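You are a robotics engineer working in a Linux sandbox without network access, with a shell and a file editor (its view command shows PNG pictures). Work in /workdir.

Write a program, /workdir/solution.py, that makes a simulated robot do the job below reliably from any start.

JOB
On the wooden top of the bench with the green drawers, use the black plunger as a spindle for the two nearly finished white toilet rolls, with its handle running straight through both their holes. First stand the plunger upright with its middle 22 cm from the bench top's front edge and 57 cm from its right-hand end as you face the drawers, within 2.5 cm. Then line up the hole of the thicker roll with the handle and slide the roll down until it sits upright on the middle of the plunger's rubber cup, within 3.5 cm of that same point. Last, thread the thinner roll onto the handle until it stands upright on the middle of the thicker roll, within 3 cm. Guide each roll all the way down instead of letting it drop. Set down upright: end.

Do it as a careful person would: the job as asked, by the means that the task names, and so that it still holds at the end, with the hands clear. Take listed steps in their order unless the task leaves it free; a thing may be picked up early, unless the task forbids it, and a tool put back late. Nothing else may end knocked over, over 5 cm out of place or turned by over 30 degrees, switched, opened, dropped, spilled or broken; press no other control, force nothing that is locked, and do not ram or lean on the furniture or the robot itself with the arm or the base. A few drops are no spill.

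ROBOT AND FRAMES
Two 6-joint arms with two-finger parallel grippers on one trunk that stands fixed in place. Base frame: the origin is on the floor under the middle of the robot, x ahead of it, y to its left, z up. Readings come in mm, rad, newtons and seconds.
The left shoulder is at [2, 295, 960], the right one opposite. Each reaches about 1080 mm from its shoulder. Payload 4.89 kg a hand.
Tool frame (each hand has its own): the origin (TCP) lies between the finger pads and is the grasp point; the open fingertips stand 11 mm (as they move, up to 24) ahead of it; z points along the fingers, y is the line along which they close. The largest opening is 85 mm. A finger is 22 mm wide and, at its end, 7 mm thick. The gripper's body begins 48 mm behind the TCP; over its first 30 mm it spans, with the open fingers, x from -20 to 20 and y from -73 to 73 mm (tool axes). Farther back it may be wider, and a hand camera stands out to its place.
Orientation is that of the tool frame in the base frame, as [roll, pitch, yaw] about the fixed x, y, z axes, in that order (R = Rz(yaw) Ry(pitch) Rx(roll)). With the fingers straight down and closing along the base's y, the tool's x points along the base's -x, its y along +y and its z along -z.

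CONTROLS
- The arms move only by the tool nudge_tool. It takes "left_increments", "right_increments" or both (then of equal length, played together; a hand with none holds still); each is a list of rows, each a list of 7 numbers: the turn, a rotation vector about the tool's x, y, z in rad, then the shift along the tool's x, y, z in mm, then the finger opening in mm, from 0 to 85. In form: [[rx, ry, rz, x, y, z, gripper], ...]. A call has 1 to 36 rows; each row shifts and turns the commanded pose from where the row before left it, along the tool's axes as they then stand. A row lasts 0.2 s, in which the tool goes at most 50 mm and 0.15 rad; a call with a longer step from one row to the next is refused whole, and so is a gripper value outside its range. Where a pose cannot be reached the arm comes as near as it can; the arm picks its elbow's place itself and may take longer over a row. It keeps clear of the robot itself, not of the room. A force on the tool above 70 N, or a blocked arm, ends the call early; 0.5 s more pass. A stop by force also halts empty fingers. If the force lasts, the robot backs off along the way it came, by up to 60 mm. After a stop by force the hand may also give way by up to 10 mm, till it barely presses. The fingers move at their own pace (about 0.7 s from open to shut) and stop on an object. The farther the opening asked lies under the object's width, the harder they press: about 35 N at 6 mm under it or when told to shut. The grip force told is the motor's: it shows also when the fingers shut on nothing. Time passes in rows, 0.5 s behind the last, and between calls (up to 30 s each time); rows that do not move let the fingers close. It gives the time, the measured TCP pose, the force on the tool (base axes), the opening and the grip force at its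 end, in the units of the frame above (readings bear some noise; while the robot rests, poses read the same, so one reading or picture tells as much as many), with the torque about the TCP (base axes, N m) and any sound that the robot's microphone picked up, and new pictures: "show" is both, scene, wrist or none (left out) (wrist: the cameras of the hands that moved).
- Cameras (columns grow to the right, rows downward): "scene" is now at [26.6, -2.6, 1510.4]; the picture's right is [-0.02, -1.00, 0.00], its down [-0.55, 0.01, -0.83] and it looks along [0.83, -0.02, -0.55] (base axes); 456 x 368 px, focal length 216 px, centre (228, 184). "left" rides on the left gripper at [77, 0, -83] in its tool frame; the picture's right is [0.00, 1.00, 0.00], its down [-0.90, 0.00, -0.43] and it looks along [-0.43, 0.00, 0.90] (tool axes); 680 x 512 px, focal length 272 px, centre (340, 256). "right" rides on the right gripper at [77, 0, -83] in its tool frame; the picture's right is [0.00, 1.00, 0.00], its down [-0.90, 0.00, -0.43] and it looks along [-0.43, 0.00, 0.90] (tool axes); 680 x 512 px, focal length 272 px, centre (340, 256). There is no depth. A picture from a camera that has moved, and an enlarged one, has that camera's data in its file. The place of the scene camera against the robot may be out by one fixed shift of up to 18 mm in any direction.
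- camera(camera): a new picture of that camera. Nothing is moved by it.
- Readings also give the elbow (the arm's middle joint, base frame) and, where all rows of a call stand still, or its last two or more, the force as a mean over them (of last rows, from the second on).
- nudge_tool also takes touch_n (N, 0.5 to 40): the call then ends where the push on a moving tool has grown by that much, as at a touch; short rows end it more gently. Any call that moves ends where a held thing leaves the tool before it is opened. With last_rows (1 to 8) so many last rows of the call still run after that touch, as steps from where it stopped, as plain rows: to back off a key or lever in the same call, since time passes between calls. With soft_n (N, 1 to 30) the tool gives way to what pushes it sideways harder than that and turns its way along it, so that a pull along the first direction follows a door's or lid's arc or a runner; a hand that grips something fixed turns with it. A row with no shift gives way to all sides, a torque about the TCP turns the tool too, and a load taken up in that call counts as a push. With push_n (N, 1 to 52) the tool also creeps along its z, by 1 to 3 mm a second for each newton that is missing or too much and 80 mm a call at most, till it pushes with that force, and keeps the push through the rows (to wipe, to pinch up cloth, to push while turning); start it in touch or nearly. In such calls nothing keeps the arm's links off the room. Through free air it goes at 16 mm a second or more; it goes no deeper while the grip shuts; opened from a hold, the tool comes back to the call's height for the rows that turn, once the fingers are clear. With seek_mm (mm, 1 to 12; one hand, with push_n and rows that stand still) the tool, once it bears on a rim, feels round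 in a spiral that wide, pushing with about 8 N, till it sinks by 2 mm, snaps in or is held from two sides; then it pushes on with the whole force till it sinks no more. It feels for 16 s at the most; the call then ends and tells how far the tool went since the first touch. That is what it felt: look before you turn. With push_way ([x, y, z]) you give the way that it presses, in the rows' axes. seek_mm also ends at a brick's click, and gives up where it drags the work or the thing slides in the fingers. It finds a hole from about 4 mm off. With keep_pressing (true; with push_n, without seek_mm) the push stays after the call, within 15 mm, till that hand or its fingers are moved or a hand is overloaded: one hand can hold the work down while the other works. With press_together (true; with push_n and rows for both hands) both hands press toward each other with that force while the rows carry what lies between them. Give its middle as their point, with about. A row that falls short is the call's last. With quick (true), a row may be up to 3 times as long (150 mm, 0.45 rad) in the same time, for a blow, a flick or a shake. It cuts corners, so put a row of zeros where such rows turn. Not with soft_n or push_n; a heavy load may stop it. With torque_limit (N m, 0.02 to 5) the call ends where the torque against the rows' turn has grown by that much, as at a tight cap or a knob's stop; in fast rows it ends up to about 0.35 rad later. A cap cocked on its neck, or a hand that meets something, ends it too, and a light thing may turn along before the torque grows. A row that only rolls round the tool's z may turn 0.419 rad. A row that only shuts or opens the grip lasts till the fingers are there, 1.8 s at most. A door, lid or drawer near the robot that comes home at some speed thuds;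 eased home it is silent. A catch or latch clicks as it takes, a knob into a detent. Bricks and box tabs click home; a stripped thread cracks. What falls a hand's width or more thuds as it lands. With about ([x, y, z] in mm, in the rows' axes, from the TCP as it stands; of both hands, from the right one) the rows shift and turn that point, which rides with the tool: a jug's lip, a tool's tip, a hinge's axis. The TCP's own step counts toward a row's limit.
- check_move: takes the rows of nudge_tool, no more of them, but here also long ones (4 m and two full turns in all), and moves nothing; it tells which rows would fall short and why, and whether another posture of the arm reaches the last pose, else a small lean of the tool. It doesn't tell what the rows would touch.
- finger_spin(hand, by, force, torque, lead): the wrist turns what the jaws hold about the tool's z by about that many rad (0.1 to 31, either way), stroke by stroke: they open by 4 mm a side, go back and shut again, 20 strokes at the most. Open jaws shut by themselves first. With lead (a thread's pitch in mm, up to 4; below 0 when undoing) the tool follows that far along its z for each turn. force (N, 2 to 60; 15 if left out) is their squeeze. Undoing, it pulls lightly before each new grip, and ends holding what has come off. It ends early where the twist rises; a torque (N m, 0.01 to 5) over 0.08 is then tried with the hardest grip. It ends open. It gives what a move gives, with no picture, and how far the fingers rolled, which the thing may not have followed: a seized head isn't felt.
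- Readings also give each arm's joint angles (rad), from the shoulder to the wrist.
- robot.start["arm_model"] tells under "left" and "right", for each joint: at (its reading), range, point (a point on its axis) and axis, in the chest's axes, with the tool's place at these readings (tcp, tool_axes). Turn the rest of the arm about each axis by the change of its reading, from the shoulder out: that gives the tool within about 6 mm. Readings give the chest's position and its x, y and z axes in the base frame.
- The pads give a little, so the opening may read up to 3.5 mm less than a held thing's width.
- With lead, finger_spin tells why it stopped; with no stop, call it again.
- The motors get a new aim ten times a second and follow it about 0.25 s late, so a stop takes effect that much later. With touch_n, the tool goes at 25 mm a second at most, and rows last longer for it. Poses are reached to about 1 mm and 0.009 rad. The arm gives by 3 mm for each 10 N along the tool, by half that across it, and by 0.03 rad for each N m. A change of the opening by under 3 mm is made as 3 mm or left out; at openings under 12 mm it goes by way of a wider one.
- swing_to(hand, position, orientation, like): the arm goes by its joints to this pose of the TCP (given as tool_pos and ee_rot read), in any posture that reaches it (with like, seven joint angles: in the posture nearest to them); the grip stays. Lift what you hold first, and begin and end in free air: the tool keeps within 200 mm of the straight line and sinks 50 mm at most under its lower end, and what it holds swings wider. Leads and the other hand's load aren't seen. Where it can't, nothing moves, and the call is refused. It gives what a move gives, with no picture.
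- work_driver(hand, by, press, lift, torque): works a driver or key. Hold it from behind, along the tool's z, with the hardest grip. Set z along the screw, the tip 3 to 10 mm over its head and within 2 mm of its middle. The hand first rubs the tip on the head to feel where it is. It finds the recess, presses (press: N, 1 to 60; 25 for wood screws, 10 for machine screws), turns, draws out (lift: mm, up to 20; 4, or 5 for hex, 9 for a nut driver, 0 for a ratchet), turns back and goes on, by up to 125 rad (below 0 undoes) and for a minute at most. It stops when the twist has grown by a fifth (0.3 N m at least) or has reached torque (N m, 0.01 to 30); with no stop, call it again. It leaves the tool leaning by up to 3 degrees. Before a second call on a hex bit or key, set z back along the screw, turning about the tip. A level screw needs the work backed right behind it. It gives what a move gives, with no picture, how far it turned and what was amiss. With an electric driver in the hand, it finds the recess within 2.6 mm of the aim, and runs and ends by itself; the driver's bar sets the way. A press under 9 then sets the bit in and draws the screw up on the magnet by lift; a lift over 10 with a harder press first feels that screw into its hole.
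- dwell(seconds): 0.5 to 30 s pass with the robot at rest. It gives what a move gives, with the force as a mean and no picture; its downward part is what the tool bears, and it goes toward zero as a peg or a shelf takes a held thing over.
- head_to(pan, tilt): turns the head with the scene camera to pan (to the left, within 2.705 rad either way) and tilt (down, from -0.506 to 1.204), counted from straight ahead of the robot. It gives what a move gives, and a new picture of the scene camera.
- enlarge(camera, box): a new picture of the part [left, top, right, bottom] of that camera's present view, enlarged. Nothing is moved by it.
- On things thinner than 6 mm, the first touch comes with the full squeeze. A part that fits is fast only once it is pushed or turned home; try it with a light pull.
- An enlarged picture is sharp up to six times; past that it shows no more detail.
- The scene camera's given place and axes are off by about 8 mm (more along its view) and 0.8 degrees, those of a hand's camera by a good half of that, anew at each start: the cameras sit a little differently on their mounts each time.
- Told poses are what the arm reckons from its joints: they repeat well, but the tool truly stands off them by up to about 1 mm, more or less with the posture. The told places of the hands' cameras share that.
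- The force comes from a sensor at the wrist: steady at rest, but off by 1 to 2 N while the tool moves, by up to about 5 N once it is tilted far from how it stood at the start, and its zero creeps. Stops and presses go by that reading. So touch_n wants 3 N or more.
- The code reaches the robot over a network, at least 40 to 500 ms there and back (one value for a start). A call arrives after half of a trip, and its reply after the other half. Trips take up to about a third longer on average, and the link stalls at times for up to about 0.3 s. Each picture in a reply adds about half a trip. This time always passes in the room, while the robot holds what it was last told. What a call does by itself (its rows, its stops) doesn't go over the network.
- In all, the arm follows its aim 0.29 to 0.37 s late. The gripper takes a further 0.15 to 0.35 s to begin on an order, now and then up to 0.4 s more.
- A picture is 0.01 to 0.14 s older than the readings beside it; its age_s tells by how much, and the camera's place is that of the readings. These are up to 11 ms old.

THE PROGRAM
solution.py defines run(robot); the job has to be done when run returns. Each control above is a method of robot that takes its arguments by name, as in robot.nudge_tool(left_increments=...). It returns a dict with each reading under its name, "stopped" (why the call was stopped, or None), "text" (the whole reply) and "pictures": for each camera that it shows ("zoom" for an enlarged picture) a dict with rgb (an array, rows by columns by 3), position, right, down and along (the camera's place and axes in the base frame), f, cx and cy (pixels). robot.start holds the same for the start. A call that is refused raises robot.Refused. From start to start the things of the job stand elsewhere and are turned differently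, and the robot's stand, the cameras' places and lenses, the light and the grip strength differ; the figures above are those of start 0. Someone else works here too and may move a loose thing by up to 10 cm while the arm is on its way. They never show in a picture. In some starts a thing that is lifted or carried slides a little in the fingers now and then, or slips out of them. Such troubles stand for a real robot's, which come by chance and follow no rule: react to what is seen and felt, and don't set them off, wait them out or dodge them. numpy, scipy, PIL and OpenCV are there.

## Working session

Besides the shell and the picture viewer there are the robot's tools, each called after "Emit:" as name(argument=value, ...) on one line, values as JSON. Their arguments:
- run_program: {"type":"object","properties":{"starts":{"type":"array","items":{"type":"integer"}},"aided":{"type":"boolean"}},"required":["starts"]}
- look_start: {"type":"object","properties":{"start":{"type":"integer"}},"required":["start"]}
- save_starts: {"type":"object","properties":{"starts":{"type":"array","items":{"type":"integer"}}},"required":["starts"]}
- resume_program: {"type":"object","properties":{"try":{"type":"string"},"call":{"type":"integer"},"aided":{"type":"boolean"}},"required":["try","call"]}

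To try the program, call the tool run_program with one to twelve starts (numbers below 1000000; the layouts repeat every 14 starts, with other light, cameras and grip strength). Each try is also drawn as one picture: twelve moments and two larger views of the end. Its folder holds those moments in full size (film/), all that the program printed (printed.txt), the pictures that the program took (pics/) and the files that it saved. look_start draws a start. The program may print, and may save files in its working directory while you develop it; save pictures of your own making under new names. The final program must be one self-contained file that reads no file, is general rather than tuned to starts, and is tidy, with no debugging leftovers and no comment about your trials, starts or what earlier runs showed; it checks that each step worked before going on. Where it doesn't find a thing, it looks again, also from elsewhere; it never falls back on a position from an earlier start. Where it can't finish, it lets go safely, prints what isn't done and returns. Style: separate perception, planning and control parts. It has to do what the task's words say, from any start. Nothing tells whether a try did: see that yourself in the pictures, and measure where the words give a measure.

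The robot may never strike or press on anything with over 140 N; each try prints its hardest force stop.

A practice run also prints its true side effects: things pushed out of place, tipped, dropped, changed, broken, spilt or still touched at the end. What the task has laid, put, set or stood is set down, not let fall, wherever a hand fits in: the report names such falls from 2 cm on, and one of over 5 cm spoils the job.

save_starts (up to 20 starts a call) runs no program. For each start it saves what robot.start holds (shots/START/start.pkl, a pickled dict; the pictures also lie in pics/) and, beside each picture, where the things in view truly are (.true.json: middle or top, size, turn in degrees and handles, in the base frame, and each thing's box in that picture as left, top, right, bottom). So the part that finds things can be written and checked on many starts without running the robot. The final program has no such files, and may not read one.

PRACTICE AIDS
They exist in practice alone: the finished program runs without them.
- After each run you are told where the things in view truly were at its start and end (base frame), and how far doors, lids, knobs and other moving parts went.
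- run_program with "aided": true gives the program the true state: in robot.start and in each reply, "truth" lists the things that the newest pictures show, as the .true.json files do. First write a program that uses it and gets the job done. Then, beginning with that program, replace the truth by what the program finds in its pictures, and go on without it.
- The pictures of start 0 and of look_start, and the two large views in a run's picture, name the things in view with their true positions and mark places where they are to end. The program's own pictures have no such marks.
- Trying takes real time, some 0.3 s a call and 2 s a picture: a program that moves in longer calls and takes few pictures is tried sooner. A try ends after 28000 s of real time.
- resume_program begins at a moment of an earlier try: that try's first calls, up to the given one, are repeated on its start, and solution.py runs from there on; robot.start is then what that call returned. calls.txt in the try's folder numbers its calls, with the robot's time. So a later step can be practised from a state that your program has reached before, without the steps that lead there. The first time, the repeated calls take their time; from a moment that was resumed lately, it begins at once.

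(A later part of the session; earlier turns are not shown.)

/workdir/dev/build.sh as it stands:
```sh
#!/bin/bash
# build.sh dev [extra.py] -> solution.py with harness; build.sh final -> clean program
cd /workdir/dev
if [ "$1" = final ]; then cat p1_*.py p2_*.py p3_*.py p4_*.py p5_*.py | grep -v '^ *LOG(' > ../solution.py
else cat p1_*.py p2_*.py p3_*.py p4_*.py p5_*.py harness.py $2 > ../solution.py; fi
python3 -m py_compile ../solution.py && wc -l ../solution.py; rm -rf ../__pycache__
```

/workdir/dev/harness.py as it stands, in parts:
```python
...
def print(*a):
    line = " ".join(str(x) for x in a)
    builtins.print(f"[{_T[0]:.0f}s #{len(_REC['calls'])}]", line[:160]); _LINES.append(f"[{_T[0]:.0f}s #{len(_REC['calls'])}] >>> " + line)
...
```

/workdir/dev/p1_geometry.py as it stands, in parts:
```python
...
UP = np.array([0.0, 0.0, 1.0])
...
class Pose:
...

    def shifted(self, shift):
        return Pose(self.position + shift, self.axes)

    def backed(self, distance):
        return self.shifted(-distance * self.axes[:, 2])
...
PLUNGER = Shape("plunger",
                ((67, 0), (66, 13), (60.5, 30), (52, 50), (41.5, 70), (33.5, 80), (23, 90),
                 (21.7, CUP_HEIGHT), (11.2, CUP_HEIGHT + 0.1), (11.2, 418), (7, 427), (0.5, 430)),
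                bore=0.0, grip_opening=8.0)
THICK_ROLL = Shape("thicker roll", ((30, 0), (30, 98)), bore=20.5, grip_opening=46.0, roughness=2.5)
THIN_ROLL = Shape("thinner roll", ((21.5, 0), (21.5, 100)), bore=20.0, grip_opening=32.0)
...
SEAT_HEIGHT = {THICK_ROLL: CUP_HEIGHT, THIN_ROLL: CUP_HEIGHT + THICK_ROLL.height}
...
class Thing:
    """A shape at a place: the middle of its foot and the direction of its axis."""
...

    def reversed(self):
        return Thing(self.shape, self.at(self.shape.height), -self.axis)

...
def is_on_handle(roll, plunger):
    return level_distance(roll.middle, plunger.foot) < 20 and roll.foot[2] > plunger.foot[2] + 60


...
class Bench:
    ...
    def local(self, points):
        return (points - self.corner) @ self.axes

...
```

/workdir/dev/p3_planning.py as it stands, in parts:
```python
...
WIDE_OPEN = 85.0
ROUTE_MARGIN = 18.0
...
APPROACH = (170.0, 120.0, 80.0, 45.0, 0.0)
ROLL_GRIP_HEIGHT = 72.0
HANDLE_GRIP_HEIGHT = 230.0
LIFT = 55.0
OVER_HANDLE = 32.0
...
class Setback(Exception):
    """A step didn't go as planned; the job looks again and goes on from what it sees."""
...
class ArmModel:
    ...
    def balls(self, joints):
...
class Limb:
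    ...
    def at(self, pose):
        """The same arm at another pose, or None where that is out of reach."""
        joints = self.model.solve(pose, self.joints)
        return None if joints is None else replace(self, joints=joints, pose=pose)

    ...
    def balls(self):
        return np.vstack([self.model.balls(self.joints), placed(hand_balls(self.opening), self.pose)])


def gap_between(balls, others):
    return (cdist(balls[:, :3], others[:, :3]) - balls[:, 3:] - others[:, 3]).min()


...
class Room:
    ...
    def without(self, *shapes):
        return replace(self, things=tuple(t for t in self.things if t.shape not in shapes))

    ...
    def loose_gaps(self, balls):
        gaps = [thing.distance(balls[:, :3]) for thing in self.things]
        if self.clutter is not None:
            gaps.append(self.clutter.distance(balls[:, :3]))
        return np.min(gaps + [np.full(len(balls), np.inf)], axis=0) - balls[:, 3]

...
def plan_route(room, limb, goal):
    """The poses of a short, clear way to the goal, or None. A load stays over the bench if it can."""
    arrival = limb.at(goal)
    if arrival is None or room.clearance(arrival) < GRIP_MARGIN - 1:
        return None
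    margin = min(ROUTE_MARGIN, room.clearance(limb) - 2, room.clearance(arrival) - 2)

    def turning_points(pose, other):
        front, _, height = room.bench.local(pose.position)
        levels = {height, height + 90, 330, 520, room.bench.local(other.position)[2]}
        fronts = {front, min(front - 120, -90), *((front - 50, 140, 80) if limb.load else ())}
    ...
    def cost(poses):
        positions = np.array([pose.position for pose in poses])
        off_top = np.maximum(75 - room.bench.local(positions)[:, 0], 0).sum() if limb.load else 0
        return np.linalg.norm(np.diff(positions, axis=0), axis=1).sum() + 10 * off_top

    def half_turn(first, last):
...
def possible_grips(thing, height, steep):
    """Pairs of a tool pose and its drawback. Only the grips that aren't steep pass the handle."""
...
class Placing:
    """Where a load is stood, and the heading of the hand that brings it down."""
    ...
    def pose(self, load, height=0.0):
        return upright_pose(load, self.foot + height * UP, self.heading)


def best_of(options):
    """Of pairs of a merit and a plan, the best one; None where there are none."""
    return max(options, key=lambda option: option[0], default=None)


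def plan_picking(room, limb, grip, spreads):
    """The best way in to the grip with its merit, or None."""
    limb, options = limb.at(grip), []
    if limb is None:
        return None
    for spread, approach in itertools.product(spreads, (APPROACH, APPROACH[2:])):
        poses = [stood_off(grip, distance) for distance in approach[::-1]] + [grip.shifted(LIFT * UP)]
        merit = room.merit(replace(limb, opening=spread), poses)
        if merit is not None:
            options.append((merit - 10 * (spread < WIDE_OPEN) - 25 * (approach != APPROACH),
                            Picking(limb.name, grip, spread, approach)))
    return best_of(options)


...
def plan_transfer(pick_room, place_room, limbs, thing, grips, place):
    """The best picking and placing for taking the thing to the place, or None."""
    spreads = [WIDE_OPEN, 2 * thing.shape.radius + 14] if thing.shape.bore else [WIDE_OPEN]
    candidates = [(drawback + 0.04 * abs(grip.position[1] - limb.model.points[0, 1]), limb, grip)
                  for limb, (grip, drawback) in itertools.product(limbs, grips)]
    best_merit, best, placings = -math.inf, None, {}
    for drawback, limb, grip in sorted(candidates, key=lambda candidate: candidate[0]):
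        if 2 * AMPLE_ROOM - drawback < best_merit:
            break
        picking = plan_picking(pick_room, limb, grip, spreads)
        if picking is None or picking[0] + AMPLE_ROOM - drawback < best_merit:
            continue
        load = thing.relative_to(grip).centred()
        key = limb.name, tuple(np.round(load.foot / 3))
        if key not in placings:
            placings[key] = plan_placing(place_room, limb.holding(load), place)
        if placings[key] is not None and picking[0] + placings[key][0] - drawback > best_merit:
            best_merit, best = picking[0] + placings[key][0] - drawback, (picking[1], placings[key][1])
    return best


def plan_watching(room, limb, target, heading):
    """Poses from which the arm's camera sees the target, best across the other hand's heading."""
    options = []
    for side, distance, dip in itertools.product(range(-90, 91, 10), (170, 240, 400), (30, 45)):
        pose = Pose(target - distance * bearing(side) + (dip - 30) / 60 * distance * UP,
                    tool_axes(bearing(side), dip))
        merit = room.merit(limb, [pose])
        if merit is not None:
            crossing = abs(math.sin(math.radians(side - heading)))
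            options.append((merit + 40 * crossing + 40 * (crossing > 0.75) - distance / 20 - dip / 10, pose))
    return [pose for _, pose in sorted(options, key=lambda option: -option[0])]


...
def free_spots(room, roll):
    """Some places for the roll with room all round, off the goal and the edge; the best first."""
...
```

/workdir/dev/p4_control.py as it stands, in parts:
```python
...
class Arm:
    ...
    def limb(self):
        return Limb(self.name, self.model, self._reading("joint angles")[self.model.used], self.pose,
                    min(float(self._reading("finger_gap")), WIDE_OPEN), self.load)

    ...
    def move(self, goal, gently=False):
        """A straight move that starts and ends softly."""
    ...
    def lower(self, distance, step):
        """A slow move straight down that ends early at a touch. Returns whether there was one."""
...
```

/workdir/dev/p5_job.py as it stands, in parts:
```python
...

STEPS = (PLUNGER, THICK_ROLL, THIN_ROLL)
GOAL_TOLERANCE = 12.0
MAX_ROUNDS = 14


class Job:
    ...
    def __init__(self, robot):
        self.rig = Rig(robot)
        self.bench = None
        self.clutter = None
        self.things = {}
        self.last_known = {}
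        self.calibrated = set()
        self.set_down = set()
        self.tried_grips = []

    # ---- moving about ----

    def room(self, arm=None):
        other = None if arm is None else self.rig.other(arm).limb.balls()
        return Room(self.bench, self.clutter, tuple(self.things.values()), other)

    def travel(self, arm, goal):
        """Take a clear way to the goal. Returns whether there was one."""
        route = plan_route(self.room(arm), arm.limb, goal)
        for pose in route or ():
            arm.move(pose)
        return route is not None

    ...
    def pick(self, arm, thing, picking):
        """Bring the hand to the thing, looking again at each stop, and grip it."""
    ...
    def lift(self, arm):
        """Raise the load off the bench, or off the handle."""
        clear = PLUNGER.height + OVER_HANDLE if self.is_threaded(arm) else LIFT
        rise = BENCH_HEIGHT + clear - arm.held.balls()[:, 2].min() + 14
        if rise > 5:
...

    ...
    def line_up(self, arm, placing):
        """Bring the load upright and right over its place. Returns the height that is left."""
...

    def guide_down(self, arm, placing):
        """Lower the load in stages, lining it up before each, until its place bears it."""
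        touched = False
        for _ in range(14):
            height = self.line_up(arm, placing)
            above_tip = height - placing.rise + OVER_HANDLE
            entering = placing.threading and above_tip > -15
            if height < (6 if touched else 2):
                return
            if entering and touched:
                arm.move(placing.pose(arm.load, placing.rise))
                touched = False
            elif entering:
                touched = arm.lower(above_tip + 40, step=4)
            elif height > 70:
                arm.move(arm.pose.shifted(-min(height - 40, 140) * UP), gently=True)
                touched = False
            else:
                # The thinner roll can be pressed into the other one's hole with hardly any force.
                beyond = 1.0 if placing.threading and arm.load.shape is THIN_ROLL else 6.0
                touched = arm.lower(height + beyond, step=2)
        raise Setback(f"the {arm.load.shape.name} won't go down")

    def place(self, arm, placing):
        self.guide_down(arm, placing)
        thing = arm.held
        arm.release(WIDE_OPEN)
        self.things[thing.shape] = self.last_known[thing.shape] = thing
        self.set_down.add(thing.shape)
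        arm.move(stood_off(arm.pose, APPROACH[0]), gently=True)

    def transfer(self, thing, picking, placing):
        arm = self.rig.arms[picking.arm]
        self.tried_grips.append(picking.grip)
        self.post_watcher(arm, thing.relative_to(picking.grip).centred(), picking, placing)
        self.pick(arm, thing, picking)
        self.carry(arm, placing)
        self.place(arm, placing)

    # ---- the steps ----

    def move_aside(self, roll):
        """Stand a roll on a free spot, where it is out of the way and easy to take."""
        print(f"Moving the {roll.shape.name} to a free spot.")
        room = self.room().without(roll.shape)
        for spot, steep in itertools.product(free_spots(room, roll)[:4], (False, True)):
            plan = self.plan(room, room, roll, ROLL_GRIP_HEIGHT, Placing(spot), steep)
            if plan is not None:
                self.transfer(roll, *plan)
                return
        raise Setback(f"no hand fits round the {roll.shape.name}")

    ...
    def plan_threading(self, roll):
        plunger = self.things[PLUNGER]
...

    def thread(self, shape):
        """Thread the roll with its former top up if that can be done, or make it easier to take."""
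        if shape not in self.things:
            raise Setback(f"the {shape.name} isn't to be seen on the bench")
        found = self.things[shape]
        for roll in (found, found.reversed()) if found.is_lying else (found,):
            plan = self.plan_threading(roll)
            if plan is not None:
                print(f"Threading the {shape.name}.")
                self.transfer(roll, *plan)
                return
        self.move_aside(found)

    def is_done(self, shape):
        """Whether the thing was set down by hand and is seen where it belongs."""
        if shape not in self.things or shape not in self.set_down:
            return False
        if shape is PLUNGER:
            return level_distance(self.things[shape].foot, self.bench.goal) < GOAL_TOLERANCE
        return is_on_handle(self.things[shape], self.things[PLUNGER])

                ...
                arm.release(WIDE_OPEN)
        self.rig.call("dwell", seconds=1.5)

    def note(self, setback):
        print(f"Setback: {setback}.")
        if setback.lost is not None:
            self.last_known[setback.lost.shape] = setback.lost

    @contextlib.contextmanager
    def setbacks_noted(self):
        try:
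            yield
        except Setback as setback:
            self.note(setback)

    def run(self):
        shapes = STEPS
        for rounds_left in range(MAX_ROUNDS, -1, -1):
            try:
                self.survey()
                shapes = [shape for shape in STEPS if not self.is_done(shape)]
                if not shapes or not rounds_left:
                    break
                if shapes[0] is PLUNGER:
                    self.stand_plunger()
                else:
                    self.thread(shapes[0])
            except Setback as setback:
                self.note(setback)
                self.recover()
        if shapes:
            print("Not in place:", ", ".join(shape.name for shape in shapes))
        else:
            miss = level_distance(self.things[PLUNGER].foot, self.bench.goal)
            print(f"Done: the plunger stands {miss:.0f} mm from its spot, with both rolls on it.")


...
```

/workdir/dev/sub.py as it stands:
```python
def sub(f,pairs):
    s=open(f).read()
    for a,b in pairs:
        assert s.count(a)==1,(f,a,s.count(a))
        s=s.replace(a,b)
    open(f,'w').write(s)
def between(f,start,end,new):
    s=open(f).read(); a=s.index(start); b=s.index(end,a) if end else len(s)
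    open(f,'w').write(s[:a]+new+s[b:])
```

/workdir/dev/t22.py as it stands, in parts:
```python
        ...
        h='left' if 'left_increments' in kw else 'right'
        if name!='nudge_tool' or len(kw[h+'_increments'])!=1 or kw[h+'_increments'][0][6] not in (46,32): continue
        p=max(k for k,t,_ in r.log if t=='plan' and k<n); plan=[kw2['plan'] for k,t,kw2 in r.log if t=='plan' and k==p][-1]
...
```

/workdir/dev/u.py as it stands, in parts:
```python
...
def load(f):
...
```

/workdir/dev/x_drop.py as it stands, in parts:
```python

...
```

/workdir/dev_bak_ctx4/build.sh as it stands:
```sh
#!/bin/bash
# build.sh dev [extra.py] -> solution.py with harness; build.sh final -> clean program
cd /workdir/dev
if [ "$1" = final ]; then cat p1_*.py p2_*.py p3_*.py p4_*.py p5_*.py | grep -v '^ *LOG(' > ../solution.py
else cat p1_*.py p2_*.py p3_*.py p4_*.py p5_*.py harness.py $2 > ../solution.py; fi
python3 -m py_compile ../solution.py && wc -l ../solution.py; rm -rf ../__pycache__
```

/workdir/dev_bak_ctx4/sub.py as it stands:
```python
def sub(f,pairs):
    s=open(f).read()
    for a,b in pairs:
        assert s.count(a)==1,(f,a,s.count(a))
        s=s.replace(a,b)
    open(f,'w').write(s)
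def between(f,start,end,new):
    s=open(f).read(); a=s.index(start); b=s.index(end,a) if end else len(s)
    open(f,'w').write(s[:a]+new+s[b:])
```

```bash
cd /workdir/dev; sed -i "s/    if name!='nudge_tool' or len/    if name!='nudge_tool' or not (r.logged(n-1) or r.logged(n-2)) or len/" t22.py; OMP_NUM_THREADS=1 timeout 570 python3 t22.py 017_start15 017_start17 017_start19 017_start22 017_start25 016_start11 016_start10 | sed 's/, /,/g'
```

```text
017_start15 65 up [ 43. 357.] [[[80,357,126],[122,456,126]],[[140,456,216],[166,572,534],[216,572,534]]] 0.4
017_start15 113 lying [136. 371.] [[[164,412,87]],[[165,569,532],[215,569,532]]] 0.3
017_start15 165 up [ 82. 526.] [[[169,573,535],[219,573,535]]] 0.3
017_start17 106 up [113. 381.] [[[147,441,127]],[[147,441,217],[172,571,535],[222,571,535]]] 0.3
017_start17 139 up [142. 435.] [[[141,434,216],[171,571,534],[221,571,534]]] 0.4
017_start17 191 up [ 89. 503.] [[[173,571,534],[223,571,534]]] 0.3
017_start17 238 lying [167. 347.] [[[178,424,86]],[[178,424,176],[211,568,520],[211,568,504]]] 0.3
017_start19 141 up [212. 318.] [[[215,421,127]],[[171,571,535],[221,571,535]]] 0.3
017_start19 175 up [123. 423.] [[[138,446,127]],[[140,446,217],[171,571,535],[221,571,535]]] 0.3
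017_start19 221 lying [129. 534.] [[[83,513,178],[167,572,489],[217,572,489]]] 0.3
017_start19 280 lying [ 41. 593.] [[[80,612,86],[80,608,86],[63,608,86]],[[80,608,176],[121,591,355],[161,574,534],[211,574,534]]] 0.3
017_start22 65 up [222. 290.] [None,[[222,289,217],[169,569,535],[219,569,535]]] 0.3
017_start22 109 lying [291. 336.] [None,[[222,324,177],[181,447,355],[140,569,534],[216,569,534]]] 0.6
017_start22 160 up [117. 507.] [[[167,568,534],[217,568,534]]] 0.2
017_start25 65 up [ 92. 356.] [[[143,444,126]],[[143,444,216],[170,573,534],[220,573,534]]] 0.4
017_start25 111 lying [117. 515.] [[[112,480,330],[219,571,546]]] 0.2
017_start25 158 up [ 64. 531.] [[[80,531,217],[170,572,535],[220,572,535]]] 0.2
016_start11 65 up [ 93. 358.] [[[143,442,127]],[[143,442,217],[169,571,536],[219,571,536]]] 0.4
016_start11 96 up [ 94. 359.] [[[143,441,126]],[[143,441,216],[170,570,535],[220,570,535]]] 0.4
016_start11 140 lying [166. 275.] [[[187,426,88]],[[167,570,504],[217,570,504]]] 0.3
016_start11 217 up [101. 521.] [[[170,571,534],[220,571,534]]] 0.2
016_start10 86 up [ 72. 160.] [[[80,161,127],[168,430,127]],[[169,571,535],[219,571,535]]] 0.3
016_start10 136 up [103. 518.] [[[170,571,534],[220,571,534]]] 0.3
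016_start10 177 lying [170. 471.] [[[140,474,330],[159,575,490],[209,575,490]]] 0.4
```

```bash
cd /workdir/dev; python3 - <<'EOF'
from sub import *
sub('p3_planning.py',[
("""    \"\"\"The poses of a short, clear way to the goal, or None. A load stays over the bench if it can.\"\"\"
""","""    \"\"\"The poses of a short, clear way to the goal over a few turning points, or None.\"\"\"
"""),
("""        positions = np.array([pose.position for pose in poses])
        off_top = np.maximum(75 - room.bench.local(positions)[:, 0], 0).sum() if limb.load else 0
        return np.linalg.norm(np.diff(positions, axis=0), axis=1).sum() + 10 * off_top
""","""        \"\"\"The way's length; a load should also go level or plumb, and stay over the bench.\"\"\"
        places = room.bench.local(np.array([pose.position for pose in poses]))
        legs = np.abs(np.diff(places, axis=0))
        slanting = np.minimum(np.hypot(legs[:, 0], legs[:, 1]), legs[:, 2]).sum()
        outside = np.maximum(75 - places[:, 0], 0).sum()
        return np.linalg.norm(legs, axis=1).sum() + (1.5 * slanting + 10 * outside if limb.load else 0)
"""),
])
EOF
OMP_NUM_THREADS=1 timeout 570 python3 t22.py 017_start20 017_start15 017_start22 017_start25 016_start10 | sed 's/, /,/g'; ./build.sh dev
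```

```text
017_start20 65 up [247. 337.] [None,[[196,337,534],[221,571,534]]] 0.1
017_start15 65 up [ 43. 357.] [[[80,357,126],[122,456,126]],[[122,456,534],[216,572,534]]] 0.1
017_start15 113 lying [136. 371.] [[[164,412,87]],[[165,569,532],[215,569,532]]] 0.4
017_start15 165 up [ 82. 526.] [[[83,526,535],[219,573,535]]] 0.1
017_start22 65 up [222. 290.] [None,[[222,289,535],[219,569,535]]] 0.1
017_start22 109 lying [291. 336.] [None,[[140,324,534],[178,447,534],[216,569,534]]] 0.3
017_start22 160 up [117. 507.] [[[117,506,534],[217,568,534]]] 0.1
017_start25 65 up [ 92. 356.] [[[143,444,126]],[[143,444,534],[220,573,534]]] 0.1
017_start25 111 lying [117. 515.] [[[169,571,546],[219,571,546]]] 0.3
017_start25 158 up [ 64. 531.] [[[80,531,535],[220,572,535]]] 0.1
016_start10 86 up [ 72. 160.] [[[80,161,127],[168,430,127]],[[168,430,535],[219,571,535]]] 0.1
016_start10 136 up [103. 518.] [[[103,518,534],[220,571,534]]] 0.1
016_start10 177 lying [170. 471.] [[[140,575,490],[209,575,490]]] 0.3
1687 ../solution.py
```

```bash
cd /workdir/dev; python3 - <<'EOF'
from sub import *
sub('p1_geometry.py',[("""    def reversed(self):""","""    def shifted(self, shift):
        return Thing(self.shape, self.foot + shift, self.axis)

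    def reversed(self):""")])
sub('p3_planning.py',[
("""def plan_picking(room, limb, grip, spreads):
    \"\"\"The best way in to the grip with its merit, or None.\"\"\"
""","""def plan_picking(room, limb, shape, grip):
    \"\"\"The best way in to the grip with its merit, or None.\"\"\"
    spreads = [WIDE_OPEN, 2 * shape.radius + 14] if shape.bore else [WIDE_OPEN]
"""),
("""    spreads = [WIDE_OPEN, 2 * thing.shape.radius + 14] if thing.shape.bore else [WIDE_OPEN]
""",""),
("plan_picking(pick_room, limb, grip, spreads)","plan_picking(pick_room, limb, thing.shape, grip)"),
("def plan_watching","""def plan_shifting(room, limbs, roll, shift):
    \"\"\"The best picking, from either end, with which a lying roll can be laid down further on, or None.\"\"\"
    if room.loose_gaps(roll.shifted(shift).balls()).min() < ROUTE_MARGIN:
        return None
    options = []
    for limb, end in itertools.product(limbs, (roll, roll.reversed())):
        for grip, drawback in possible_grips(end, ROLL_GRIP_HEIGHT, steep=False):
            picking = plan_picking(room, limb, roll.shape, grip)
            laying = picking and plan_picking(room, limb, roll.shape, grip.shifted(shift))
            if laying and (laying[1].spread, laying[1].approach) == (WIDE_OPEN, APPROACH):
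                options.append((picking[0] + laying[0] - drawback, picking[1]))
    return best_of(options)[1] if options else None


def plan_watching"""),
])
sub('p5_job.py',[
("""    def place(self, arm, placing):
        self.guide_down(arm, placing)
        thing = arm.held
""","""    def let_go(self, arm):
        thing = arm.held
"""),
("""                    self.place(arm, placing)
""","""                    self.guide_down(arm, placing)
                    self.let_go(arm)
"""),
("""        self.place(arm, placing)
""","""        self.guide_down(arm, placing)
        self.let_go(arm)
"""),
])
between('p5_job.py','    def thread(self','    def is_done','''    def lay_aside(self, roll):
        """Take a lying roll, as it lies, to where it can be gripped for threading. False if it can't."""
        room = self.room().without(roll.shape)
        for spot in free_spots(room, roll)[:4]:
            shift = (spot - roll.middle) * (1, 1, 0)
            picking = (self.plan_threading(roll.shifted(shift))
                       and plan_shifting(room, self.rig.limbs, roll, shift))
            if picking:
                print(f"Laying the {roll.shape.name} on a free spot.")
                arm = self.rig.arms[picking.arm]
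                self.pick(arm, roll, picking)
                self.lift(arm)
                if not self.travel(arm, picking.grip.shifted(shift + LIFT * UP)):
                    raise Setback(f"there is no clear way with the {roll.shape.name}")
                arm.lower(LIFT + 1, step=3)
                self.let_go(arm)
                return True
        return False

    def thread(self, shape):
        """Thread the roll, with its former top up if that can be done, or make it easier to take."""
        if shape not in self.things:
            raise Setback(f"the {shape.name} isn't to be seen on the bench")
        found = self.things[shape]
        for roll in (found, found.reversed()) if found.is_lying else (found,):
            plan = self.plan_threading(roll)
            if plan is not None:
                print(f"Threading the {shape.name}.")
                self.transfer(roll, *plan)
                return
            if roll is found and roll.is_lying and self.lay_aside(roll):
                return
        self.move_aside(found)

''')
EOF
./build.sh dev; grep -n "^ *[0-9]*" ../runs/017_start22/calls.txt | sed -n '69,72p' | cut -c1-120
```

```text
1726 ../solution.py
69:69 138.8 s nudge_tool
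70:70 140.3 s nudge_tool
71:71 141.9 s nudge_tool
72:72 143.6 s nudge_tool
```

```bash
cd /workdir/dev; ./build.sh dev x_drop.py
```

```text
1748 ../solution.py
```

Emit:
run_program(starts=[22,25,17,19,20], aided=true)

```text
start 22: the program ran to its end; ended at 514 s after 225 calls; force stops 0; side effects: none; picture: runs/018_start22/film.png
truly, at the start (base frame, mm): plunger middle [780.0, 190.0, 1075.0], turned 180.0 degrees; care bench top [919.0, 600.0, 860.0], turned -90.0 degrees; toilet roll middle [856.0, -283.0, 909.0], turned -68.0 degrees; roll end middle [746.0, -63.0, 910.0], turned -91.0 degrees
truly, at the end (base frame, mm): plunger middle [851.0, 0.0, 1075.0], turned 165.0 degrees; care bench top [919.0, 600.0, 860.0], turned -90.0 degrees; toilet roll middle [854.0, 0.0, 1025.0], turned -105.0 degrees; roll end middle [849.0, -1.0, 1124.0], turned -91.0 degrees
truly, parts that move: main breaker turns from 0 (shut) to 60 (open) degrees: 60 at the start, 60 to 60 on the way, 60 at the end; sanitiser box start button slides from 0 (shut) to 3 (open) mm: -0 at the start, -0 to -0 on the way, -0 at the end; face steamer switch slides from 0 (shut) to 16 (open) mm: 0 at the start, 0 to 0 on the way, 0 at the end; curling wand switch slides from 0 (shut) to 26 (open) mm: 0 at the start, 0 to 0 on the way, 0 at the end; sanitiser box lid turns from 0 (shut) to 105 (open) degrees: -0 at the start, -0 to -0 on the way, -0 at the end; water alarm cover turns from 0 (shut) to 110 (open) degrees: -0 at the start, -0 to -0 on the way, -0 at the end; water alarm test button slides from 0 (shut) to 3 (open) mm: -0 at the start, -0 to -0 on the way, -0 at the end; battery tester test button slides from 0 (shut) to 3 (open) mm: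 -0 at the start, -0 to -0 on the way, -0 at the end
[36s #18] Standing the plunger on its spot.
[108s #54] Threading the thicker roll.
[136s #70] FORCED DROP thicker roll 0.35
[139s #72] Setback: forced.
[205s #98] Laying the thicker roll on a free spot.
[326s #139] Threading the thicker roll.
[430s #182] Threading the thinner roll.
[514s #225] Done: the plunger stands 2 mm from its spot, with both rolls on it.

start 25: the program ran to its end; ended at 698 s after 277 calls; force stops 0; side effects: none; picture: runs/018_start25/film.png
truly, at the start (base frame, mm): plunger middle [782.0, 171.0, 1075.0], turned -68.0 degrees; care bench top [919.0, 600.0, 860.0], turned -90.0 degrees; toilet roll middle [721.0, -214.0, 909.0], turned -110.0 degrees; roll end middle [730.0, -50.0, 910.0], turned 180.0 degrees
truly, at the end (base frame, mm): plunger middle [848.0, -1.0, 1075.0], turned -69.0 degrees; care bench top [919.0, 600.0, 860.0], turned -90.0 degrees; toilet roll middle [846.0, 3.0, 1025.0], turned 64.0 degrees; roll end middle [847.0, 0.0, 1124.0], turned -176.0 degrees
truly, parts that move: sanitiser box start button slides from 0 (shut) to 3 (open) mm: -0 at the start, -0 to -0 on the way, -0 at the end; face steamer switch slides from 0 (shut) to 16 (open) mm: 0 at the start, 0 to 0 on the way, 0 at the end; sanitiser box lid turns from 0 (shut) to 105 (open) degrees: -0 at the start, -0 to -0 on the way, -0 at the end; water alarm cover turns from 0 (shut) to 110 (open) degrees: -0 at the start, -0 to -0 on the way, -0 at the end; water alarm test button slides from 0 (shut) to 3 (open) mm: -0 at the start, -0 to -0 on the way, -0 at the end; battery tester test button slides from 0 (shut) to 3 (open) mm: -0 at the start, -0 to -0 on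 the way, -0 at the end; curling wand switch slides from 0 (shut) to 26 (open) mm: 0 at the start, 0 to 0 on the way, 0 at the end; gifts drawer slides from 0 (shut) to 350 (open) mm: 0 at the start, 0 to 0 on the way, 0 at the end
[36s #18] Standing the plunger on its spot.
[106s #54] Threading the thicker roll.
[136s #70] FORCED DROP thicker roll 0.59
[139s #72] Setback: forced.
[208s #98] Moving the thicker roll to a free spot.
[208s #98] Setback: no hand fits round the thicker roll.
[305s #123] Moving the thicker roll to a free spot.
[305s #123] Setback: no hand fits round the thicker roll.
[401s #148] Moving the thicker roll to a free spot.
[401s #148] Setback: no hand fits round the thicker roll.
[492s #173] Threading the thicker roll.
[610s #228] Threading the thinner roll.
[698s #277] Done: the plunger stands 2 mm from its spot, with both rolls on it.

start 17: the program ran to its end; ended at 580 s after 277 calls; force stops 0; side effects: none; picture: runs/018_start17/film.png
truly, at the start (base frame, mm): plunger middle [718.0, 286.0, 1075.0], turned -2.0 degrees; care bench top [869.0, 600.0, 860.0], turned -90.0 degrees; toilet roll middle [691.0, -190.0, 909.0], turned -107.0 degrees; roll end middle [668.0, -68.0, 910.0], turned -131.0 degrees; battery middle [760.0, 390.0, 885.0], turned 180.0 degrees
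truly, at the end (base frame, mm): plunger middle [800.0, 1.0, 1075.0], turned 24.0 degrees; care bench top [869.0, 600.0, 860.0], turned -90.0 degrees; toilet roll middle [799.0, 1.0, 1025.0], turned -110.0 degrees; roll end middle [800.0, 0.0, 1124.0], turned 51.0 degrees
truly, parts that move: sanitiser box start button slides from 0 (shut) to 3 (open) mm: -0 at the start, -0 to -0 on the way, -0 at the end; face steamer switch slides from 0 (shut) to 16 (open) mm: 0 at the start, 0 to 0 on the way, 0 at the end; curling wand switch slides from 0 (shut) to 26 (open) mm: 0 at the start, 0 to 0 on the way, 0 at the end; sanitiser box lid turns from 0 (shut) to 105 (open) degrees: -0 at the start, -0 to -0 on the way, -0 at the end; water alarm cover turns from 0 (shut) to 110 (open) degrees: -0 at the start, -0 to -0 on the way, -0 at the end; water alarm test button slides from 0 (shut) to 3 (open) mm: -0 at the start, -0 to -0 on the way, -0 at the end; battery tester test button slides from 0 (shut) to 3 (open) mm: -0 at the start, -0 to -0 on the way, -0 at the end; battery tester cover turns from 0 (shut) to 110 (open) degrees: -0 at the start, -0 to -0 on the way, -0 at the end
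[39s #18] Standing the plunger on its spot.
[138s #81] Setback: the plunger won't go down.
[203s #109] Threading the thicker roll.
[301s #156] Threading the thinner roll.
[327s #169] Setback: the thinner roll has slipped out of the fingers.
[371s #187] Threading the thinner roll.
[404s #202] FORCED DROP thinner roll 0.83
[407s #204] Setback: forced.
[473s #231] Threading the thinner roll.
[580s #277] Done: the plunger stands 2 mm from its spot, with both rolls on it.

start 19: the program ran to its end; ended at 749 s after 330 calls; force stops 0; side effects: none; picture: runs/018_start19/film.png
truly, at the start (base frame, mm): plunger middle [718.0, 287.0, 1075.0], turned -91.0 degrees; care bench top [869.0, 650.0, 860.0], turned -90.0 degrees; toilet roll middle [852.0, -282.0, 909.0], turned 93.0 degrees; roll end middle [680.0, 0.0, 910.0], turned -180.0 degrees
truly, at the end (base frame, mm): plunger middle [802.0, 47.0, 1075.0], turned -105.0 degrees; care bench top [869.0, 650.0, 860.0], turned -90.0 degrees; toilet roll middle [800.0, 47.0, 1025.0], turned 91.0 degrees; roll end middle [806.0, 47.0, 1124.0], turned 25.0 degrees
truly, parts that move: sanitiser box start button slides from 0 (shut) to 3 (open) mm: -0 at the start, -0 to -0 on the way, -0 at the end; face steamer switch slides from 0 (shut) to 16 (open) mm: 0 at the start, 0 to 0 on the way, 0 at the end; curling wand switch slides from 0 (shut) to 26 (open) mm: 0 at the start, 0 to 0 on the way, 0 at the end; sanitiser box lid turns from 0 (shut) to 105 (open) degrees: -0 at the start, -0 to -0 on the way, -0 at the end; water alarm cover turns from 0 (shut) to 110 (open) degrees: -0 at the start, -0 to -0 on the way, -0 at the end; water alarm test button slides from 0 (shut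) to 3 (open) mm: -0 at the start, -0 to -0 on the way, -0 at the end; battery tester test button slides from 0 (shut) to 3 (open) mm: -0 at the start, -0 to -0 on the way, -0 at the end; battery tester cover turns from 0 (shut) to 110 (open) degrees: -0 at the start, -0 to -0 on the way, -0 at the end
[37s #18] Standing the plunger on its spot.
[111s #54] Moving the thicker roll to a free spot.
[188s #89] Threading the thicker roll.
[220s #105] FORCED DROP thicker roll 0.94
[224s #107] Setback: forced.
[286s #133] Laying the thicker roll on a free spot.
[415s #175] Threading the thicker roll.
[545s #243] Threading the thinner roll.
[577s #259] Setback: the thinner roll has slipped out of the fingers.
[635s #283] Threading the thinner roll.
[748s #330] Done: the plunger stands 3 mm from its spot, with both rolls on it.

start 20: the program ran to its end; ended at 404 s after 190 calls; force stops 0; side effects: none; picture: runs/018_start20/film.png
truly, at the start (base frame, mm): plunger middle [730.0, 190.0, 1075.0], turned 180.0 degrees; care bench top [869.0, 600.0, 860.0], turned -90.0 degrees; toilet roll middle [823.0, -232.0, 909.0], turned 107.0 degrees; roll end middle [680.0, -50.0, 910.0], turned 180.0 degrees; battery middle [760.0, 390.0, 885.0], turned 180.0 degrees
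truly, at the end (base frame, mm): plunger middle [802.0, 2.0, 1075.0], turned -180.0 degrees; care bench top [869.0, 600.0, 860.0], turned -90.0 degrees; toilet roll middle [801.0, 3.0, 1025.0], turned 151.0 degrees; roll end middle [801.0, 2.0, 1124.0], turned 31.0 degrees
truly, parts that move: sanitiser box start button slides from 0 (shut) to 3 (open) mm: -0 at the start, -0 to -0 on the way, -0 at the end; face steamer switch slides from 0 (shut) to 16 (open) mm: 0 at the start, 0 to 0 on the way, 0 at the end; sanitiser box lid turns from 0 (shut) to 105 (open) degrees: -0 at the start, -0 to -0 on the way, -0 at the end; water alarm cover turns from 0 (shut) to 110 (open) degrees: -0 at the start, -0 to -0 on the way, -0 at the end; water alarm test button slides from 0 (shut) to 3 (open) mm: -0 at the start, -0 to -0 on the way, -0 at the end; battery tester test button slides from 0 (shut) to 3 (open) mm: -0 at the start, -0 to -0 on the way, -0 at the end; battery tester cover turns from 0 (shut) to 110 (open) degrees: -0 at the start, -0 to -0 on the way, -0 at the end; curling wand switch slides from 0 (shut) to 26 (open) mm: 0 at the start, 0 to 0 on the way, 0 at the end
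[38s #18] Standing the plunger on its spot.
[111s #53] Threading the thicker roll.
[204s #100] Threading the thinner roll.
[233s #115] FORCED DROP thinner roll 0.42
[237s #117] Setback: forced.
[302s #144] Threading the thinner roll.
[404s #190] Done: the plunger stands 5 mm from its spot, with both rolls on it.
```

```bash
cd /workdir; rng(){ awk -F'#' -v a=$2 -v b=$3 '{split($2,x,"]"); if (x[1]>=a && x[1]<=b) print}' runs/$1/log.txt | grep -v "search\|seat\|confirm" | cut -c1-140 | sed 's/  */ /g'; }; rng 018_start17 31 56;  rng 018_start17 76 90; echo; rng 018_start19 186 228
```

```text
[64s #31] left rows 5 -> [ 718. 286. 1145.] gap 18.4 23.8N f [0.9, -1.4, -5.7] 
[66s #32] left rows 2 -> [ 719. 286. 1145.] gap 18.4 22.9N f [0.8, -1.2, -5.9] 
[70s #33] left rows 19 -> [ 799. 1. 1150.] gap 22.0 14.8N f [1.8, 1.7, 5.0] 
[70s #35] held plunger [ 761.2 27.3 1078.5] lean 16.8 ERR [-0.8 2.3 -6.5] tilt 15 {'match': 0.47}
[77s #36] left rows 7 -> [ 826. -8. 1166.] gap 17.6 15.8N f [0.7, -1.7, -5.0] 
[77s #38] held plunger [ 794.3 -10.5 1097.9] lean 10.5 ERR [-0.7 -0.5 5.9] tilt 9 {'match': 0.6}
[82s #39] left rows 5 -> [ 826. -8. 1172.] gap 17.2 15.1N f [0.7, -1.7, -5.2] 
[82s #41] held plunger [ 799.8 -0.2 1103.2] lean 0.4 ERR [-0.2 -2.2 7.2] tilt 1 {'match': 0.61}
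[88s #42] left rows 19 -> [ 826. -9. 1152.] gap 16.8 14.6N f [1.2, -1.5, -3.8] touch stopped in row 14 (left hand): the force on the t
[88s #44] held plunger [ 799.6 0.4 1082.2] lean 0.6 ERR [-0.4 -0.6 6.2] tilt 1 {'match': 0.67}
[91s #45] left rows 8 -> [ 825. -9. 1152.] gap 16.8 14.1N f [1.3, -1.7, -4.0] touch stopped in row 3 (left hand): the force on the too
[91s #47] held plunger [ 798.5 -0.1 1082.6] lean 0.3 ERR [-0.5 -1.1 6.6] tilt 1 {'match': 0.67}
[95s #48] left rows 8 -> [ 826. -8. 1152.] gap 16.8 14.4N f [0.9, -2.0, -3.3] touch stopped in row 3 (left hand): the force on the too
[95s #50] held plunger [ 799.1 0.2 1082.6] lean 0.6 ERR [-0.9 -1.8 6.6] tilt 1 {'match': 0.66}
[99s #51] left rows 8 -> [ 826. -8. 1152.] gap 16.8 14.0N f [0.9, -1.7, -3.6] touch stopped in row 3 (left hand): the force on the too
[99s #53] held plunger [ 799.1 0.2 1082. ] lean 0.4 ERR [-0.9 -1.8 6. ] tilt 1 {'match': 0.66}
[103s #54] left rows 8 -> [ 826. -8. 1152.] gap 16.8 14.1N f [1.0, -1.9, -4.1] touch stopped in row 3 (left hand): the force on the to
[103s #56] held plunger [ 798.8 0.5 1082. ] lean 0.5 ERR [-1.2 -1.5 6. ] tilt 1 {'match': 0.66}
[130s #77] held plunger [ 799.7 0.2 1081.8] lean 0.6 ERR [-0.3 -0.8 5.8] tilt 1 {'match': 0.67}
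[134s #78] left rows 8 -> [ 826. -8. 1151.] gap 16.8 14.4N f [1.2, -1.3, -3.8] touch stopped in row 3 (left hand): the force on the to
[134s #80] held plunger [ 799.8 -0.2 1082.5] lean 0.6 ERR [-0.2 -1.2 6.5] tilt 1 {'match': 0.66}
[138s #81] left rows 8 -> [ 826. -8. 1151.] gap 16.8 14.1N f [1.0, -0.8, -3.4] touch stopped in row 3 (left hand): the force on the to
[138s #81] >>> Setback: the plunger won't go down.
[138s #83] held plunger [ 799.7 0.2 1076.2] lean 0.3 ERR [-0.3 -0.8 0.2] tilt 1 {'match': 0.65}
[142s #84] left rows 5 -> [ 826. -8. 1205.] gap 16.8 14.2N f [0.7, -1.5, -5.5] 
[145s #85] left rows 7 -> [ 823. -14. 1205.] gap 16.8 13.8N f [0.5, -0.7, -3.8] 
[145s #87] held plunger [ 799.7 -0.6 1132.6] lean 0.2 ERR [-1.3 -1.6 2.6] tilt 0 {'match': 0.68}
[154s #88] left rows 33 -> [ 821. -14. 1151.] gap 16.8 14.2N f [0.6, -1.2, -4.0] touch stopped in row 31 (left hand): the force on the 
[154s #90] held plunger [ 797.8 -1. 1077.3] lean 0.3 ERR [-1.2 -1. 2.3] tilt 0 {'match': 0.66}

[454s #186] right rows 4 -> [ 691. -202. 892.] gap 85.1 0.1N f [-0.4, 0.2, 0.3] 
[456s #188] right rows 2 -> [ 694. -202. 892.] gap 85.1 0.0N f [-0.4, 0.3, 0.0] 
[458s #189] right rows 1 -> [ 694. -202. 893.] gap 49.3 16.5N f [-0.4, 0.3, 0.8] 
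[460s #190] right rows 5 -> [ 694. -202. 947.] gap 49.3 16.1N f [-0.3, -0.2, -1.3] 
[463s #192] right rows 9 -> [732. -90. 947.] gap 49.3 14.8N f [0.5, 0.1, -0.7] 
[472s #193] right rows 36 -> [ 751. 44. 1349.] gap 49.3 14.8N f [1.9, -1.5, -0.1] 
[473s #194] right rows 2 -> [ 751. 44. 1350.] gap 49.3 15.6N f [1.8, -1.4, -0.2] 
[474s #195] right rows 5 -> [ 801. 45. 1350.] gap 49.3 14.9N f [1.2, -1.1, 0.3] 
[474s #197] held thicker roll [ 806.7 47.3 1369.1] lean 1.0 ERR [ 2.7 -0.7 -0.9] tilt 1 {'match': 0.52}
[477s #198] right rows 2 -> [ 792. 46. 1350.] gap 49.3 15.4N f [2.9, -0.5, -0.4] 
[477s #200] held thicker roll [ 797.1 49.7 1369.8] lean 1.2 ERR [ 2.1 0.7 -0.2] tilt 2 {'match': 0.55}
[482s #201] right rows 19 -> [ 792. 47. 1278.] gap 49.3 14.7N f [2.2, -1.5, -0.8] touch 
[482s #203] held thicker roll [ 800.2 50.8 1298.8] lean 5.2 ERR [ 4.2 0.8 -0.2] tilt 2 {'match': 0.45}
[486s #204] right rows 3 -> [ 792. 46. 1278.] gap 49.3 15.2N f [2.6, -1.7, -0.8] 
[486s #206] held thicker roll [ 797.5 49.5 1298.4] lean 0.4 ERR [ 3.5 1.5 -0.6] tilt 3 {'match': 0.45}
[490s #207] right rows 10 -> [ 792. 47. 1137.] gap 49.3 15.4N f [2.5, -1.1, -0.9] 
[490s #209] held thicker roll [ 797.2 47.9 1155. ] lean 4.1 ERR [ 3.2 -1.1 -3. ] tilt 3 {'match': 0.49}
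[492s #210] right rows 3 -> [ 793. 46. 1138.] gap 49.3 14.7N f [3.2, -1.5, 0.2] 
[492s #212] held thicker roll [ 798. 48.9 1158.9] lean 3.4 ERR [ 3. -0.1 -0.1] tilt 1 {'match': 0.48}
[495s #213] right rows 3 -> [ 794. 47. 1138.] gap 49.3 15.0N f [3.0, -1.3, -0.9] 
[495s #215] held thicker roll [ 799.6 49. 1154.9] lean 2.0 ERR [ 3.6 0. -4.1] tilt 2 {'match': 0.47}
[498s #216] right rows 2 -> [ 792. 46. 1138.] gap 49.3 15.1N f [2.8, -0.6, 0.7] 
[498s #218] held thicker roll [ 795.5 47.6 1158.7] lean 2.4 ERR [ 0.5 -1.4 -0.3] tilt 1 {'match': 0.48}
[500s #219] right rows 2 -> [ 796. 47. 1138.] gap 49.3 15.0N f [2.8, -1.0, -0.8] 
[503s #220] right rows 7 -> [ 797. 48. 1045.] gap 49.3 14.8N f [2.7, -2.6, 1.1] 
[503s #222] held thicker roll [ 796.1 50.7 1065.1] lean 3.0 ERR [-2.9 0.7 -0.9] tilt 3 {'match': 0.54}
[505s #223] right rows 3 -> [ 798. 45. 1045.] gap 49.3 15.5N f [2.5, -0.6, -0.5] 
[505s #225] held thicker roll [ 799.9 47.8 1065.6] lean 0.1 ERR [-1.1 0.8 -0.4] tilt 1 {'match': 0.57}
[512s #226] right rows 25 -> [ 798. 44. 1004.] gap 49.3 15.3N f [2.1, -1.3, 0.7] touch stopped in row 24 (right hand): the force on th
[512s #228] held thicker roll [ 800.3 47.5 1024.1] lean 0.4 ERR [-0.7 1.5 -0.9] tilt 1 {'match': 0.5}
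```

```bash
cd /workdir/dev; python3 - <<'EOF'
from sub import *
between('p5_job.py','    def guide_down','    def let_go','''    def guide_down(self, arm, placing):
        """Lower the load in stages, lining it up before each, until its place bears it."""
        touches = 0
        for _ in range(14):
            height = self.line_up(arm, placing)
            above_tip = height - placing.rise + OVER_HANDLE
            entering = placing.threading and above_tip > -15
            # Each further touch counts for more against the height that the cameras tell.
            if height < 2 + 4 * min(touches, 3):
                return
            if entering and touches:
                arm.move(placing.pose(arm.load, placing.rise))
                touches = 0
            elif entering:
                touches = int(arm.lower(above_tip + 40, step=4))
            elif height > 70:
                arm.move(arm.pose.shifted(-min(height - 40, 140) * UP), gently=True)
                touches = 0
            else:
                # The thinner roll can be pressed into the other one's hole with hardly any force.
                beyond = 1.0 if placing.threading and arm.load.shape is THIN_ROLL else 6.0
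                touches += arm.lower(height + beyond, step=2)
        raise Setback(f"the {arm.load.shape.name} won't go down")

''')
between('p5_job.py','    def move_aside','    def is_done','''    def stand_aside(self, roll):
        """Stand a roll on a free spot, where it is easy to take. Returns whether there was a way."""
        room = self.room().without(roll.shape)
        for spot, steep in itertools.product(free_spots(room, roll)[:4], (False, True)):
            plan = self.plan(room, room, roll, ROLL_GRIP_HEIGHT, Placing(spot), steep)
            if plan is not None:
                print(f"Standing the {roll.shape.name} on a free spot.")
                self.transfer(roll, *plan)
                return True
        return False

    def lay_aside(self, roll):
        """Lay a lying roll where it can be gripped for threading. Returns whether there was a way."""
        room = self.room().without(roll.shape)
        for spot in free_spots(room, roll)[:4]:
            shift = (spot - roll.middle) * (1, 1, 0)
            picking = (self.plan_threading(roll.shifted(shift))
                       and plan_shifting(room, self.rig.limbs, roll, shift))
            if picking:
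                print(f"Laying the {roll.shape.name} on a free spot.")
                arm = self.rig.arms[picking.arm]
                self.pick(arm, roll, picking)
                self.lift(arm)
                if not self.travel(arm, picking.grip.shifted(shift + LIFT * UP)):
                    raise Setback(f"there is no clear way with the {roll.shape.name}")
                arm.lower(LIFT + 1, step=3)
                self.let_go(arm)
                return True
        return False

    def make_room_for(self, thing, space):
        """Stand aside a loose roll that is within that space of the thing. Returns whether one was."""
        rolls = (self.things[shape] for shape in ROLLS if shape in self.things and shape is not thing.shape)
        return any(self.stand_aside(roll) for roll in rolls
                   if not is_on_handle(roll, self.things[PLUNGER])
                   and gap_between(roll.balls(), thing.balls()) < space)

    def stand_plunger(self):
        plunger = self.things[PLUNGER]
        if self.make_room_for(Thing(PLUNGER, self.bench.goal, UP), 10):
            return
        threaded = [shape for shape in ROLLS
                    if shape in self.things and is_on_handle(self.things[shape], plunger)]
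        room = self.room().without(PLUNGER, *threaded)
        bare_from = max((SEAT_HEIGHT[shape] + shape.height for shape in threaded), default=0)
        plan = self.plan(room, room, plunger, max(HANDLE_GRIP_HEIGHT, bare_from + 65),
                         Placing(self.bench.goal))
        if plan is None:
            raise Setback("there is no way to take the plunger to its spot")
        print("Standing the plunger on its spot.")
        for shape in threaded:
            del self.things[shape]
        self.transfer(plunger, *plan)

    def plan_threading(self, roll):
        plunger = self.things[PLUNGER]
        place_room = self.room().without(PLUNGER, THICK_ROLL, roll.shape)
        pick_room = place_room if is_on_handle(roll, plunger) else self.room().without(roll.shape)
        return self.plan(pick_room, place_room, roll, ROLL_GRIP_HEIGHT,
                         Placing(plunger.at(SEAT_HEIGHT[roll.shape]), threading=True))

    def thread(self, roll):
        """Thread the roll onto the handle. Returns whether there was a way."""
        plan = self.plan_threading(roll)
        if plan is not None:
            print(f"Threading the {roll.shape.name}.")
            self.transfer(roll, *plan)
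        return plan is not None

    def work_on_roll(self, shape):
        """Thread the roll, or else make it easier to take. Upside down is the last resort."""
        if shape not in self.things:
            raise Setback(f"the {shape.name} isn't to be seen on the bench")
        roll = self.things[shape]
        if not (self.thread(roll)
                or (roll.is_lying and self.lay_aside(roll))
                or self.stand_aside(roll)
                or self.make_room_for(roll, 50)
                or (roll.is_lying and self.thread(roll.reversed()))):
            raise Setback(f"no hand fits round the {shape.name}")

''')
between('p5_job.py','    def note(self','    @contextlib','''    def note(self, setback):
        print(f"Setback: {setback}.")
        self.setbacks.append(str(setback))
        if setback.lost is not None:
            self.last_known[setback.lost.shape] = setback.lost

    @property
    def is_stuck(self):
        return self.setbacks[-MAX_REPEATS:] == MAX_REPEATS * self.setbacks[-1:] != []

''')
sub('p5_job.py',[("self.thread(shapes[0])","self.work_on_roll(shapes[0])"),
("if not shapes or not rounds_left:","if not shapes or not rounds_left or self.is_stuck:"),
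("        self.tried_grips = []\n","        self.tried_grips = []\n        self.setbacks = []\n"),
("STEPS = (PLUNGER, THICK_ROLL, THIN_ROLL)\n","ROLLS = (THICK_ROLL, THIN_ROLL)\nSTEPS = (PLUNGER, *ROLLS)\n"),
("MAX_ROUNDS = 14\n","MAX_ROUNDS = 16\nMAX_REPEATS = 6\n"),
])
EOF
sed -n '/def run(self)/,$p' p5_job.py
```

```text
    def run(self):
        shapes = STEPS
        for rounds_left in range(MAX_ROUNDS, -1, -1):
            try:
                self.survey()
                shapes = [shape for shape in STEPS if not self.is_done(shape)]
                if not shapes or not rounds_left or self.is_stuck:
                    break
                if shapes[0] is PLUNGER:
                    self.stand_plunger()
                else:
                    self.work_on_roll(shapes[0])
            except Setback as setback:
                self.note(setback)
                self.recover()
        if shapes:
            print("Not in place:", ", ".join(shape.name for shape in shapes))
        else:
            miss = level_distance(self.things[PLUNGER].foot, self.bench.goal)
            print(f"Done: the plunger stands {miss:.0f} mm from its spot, with both rolls on it.")


def run(robot):
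    Job(robot).run()
```

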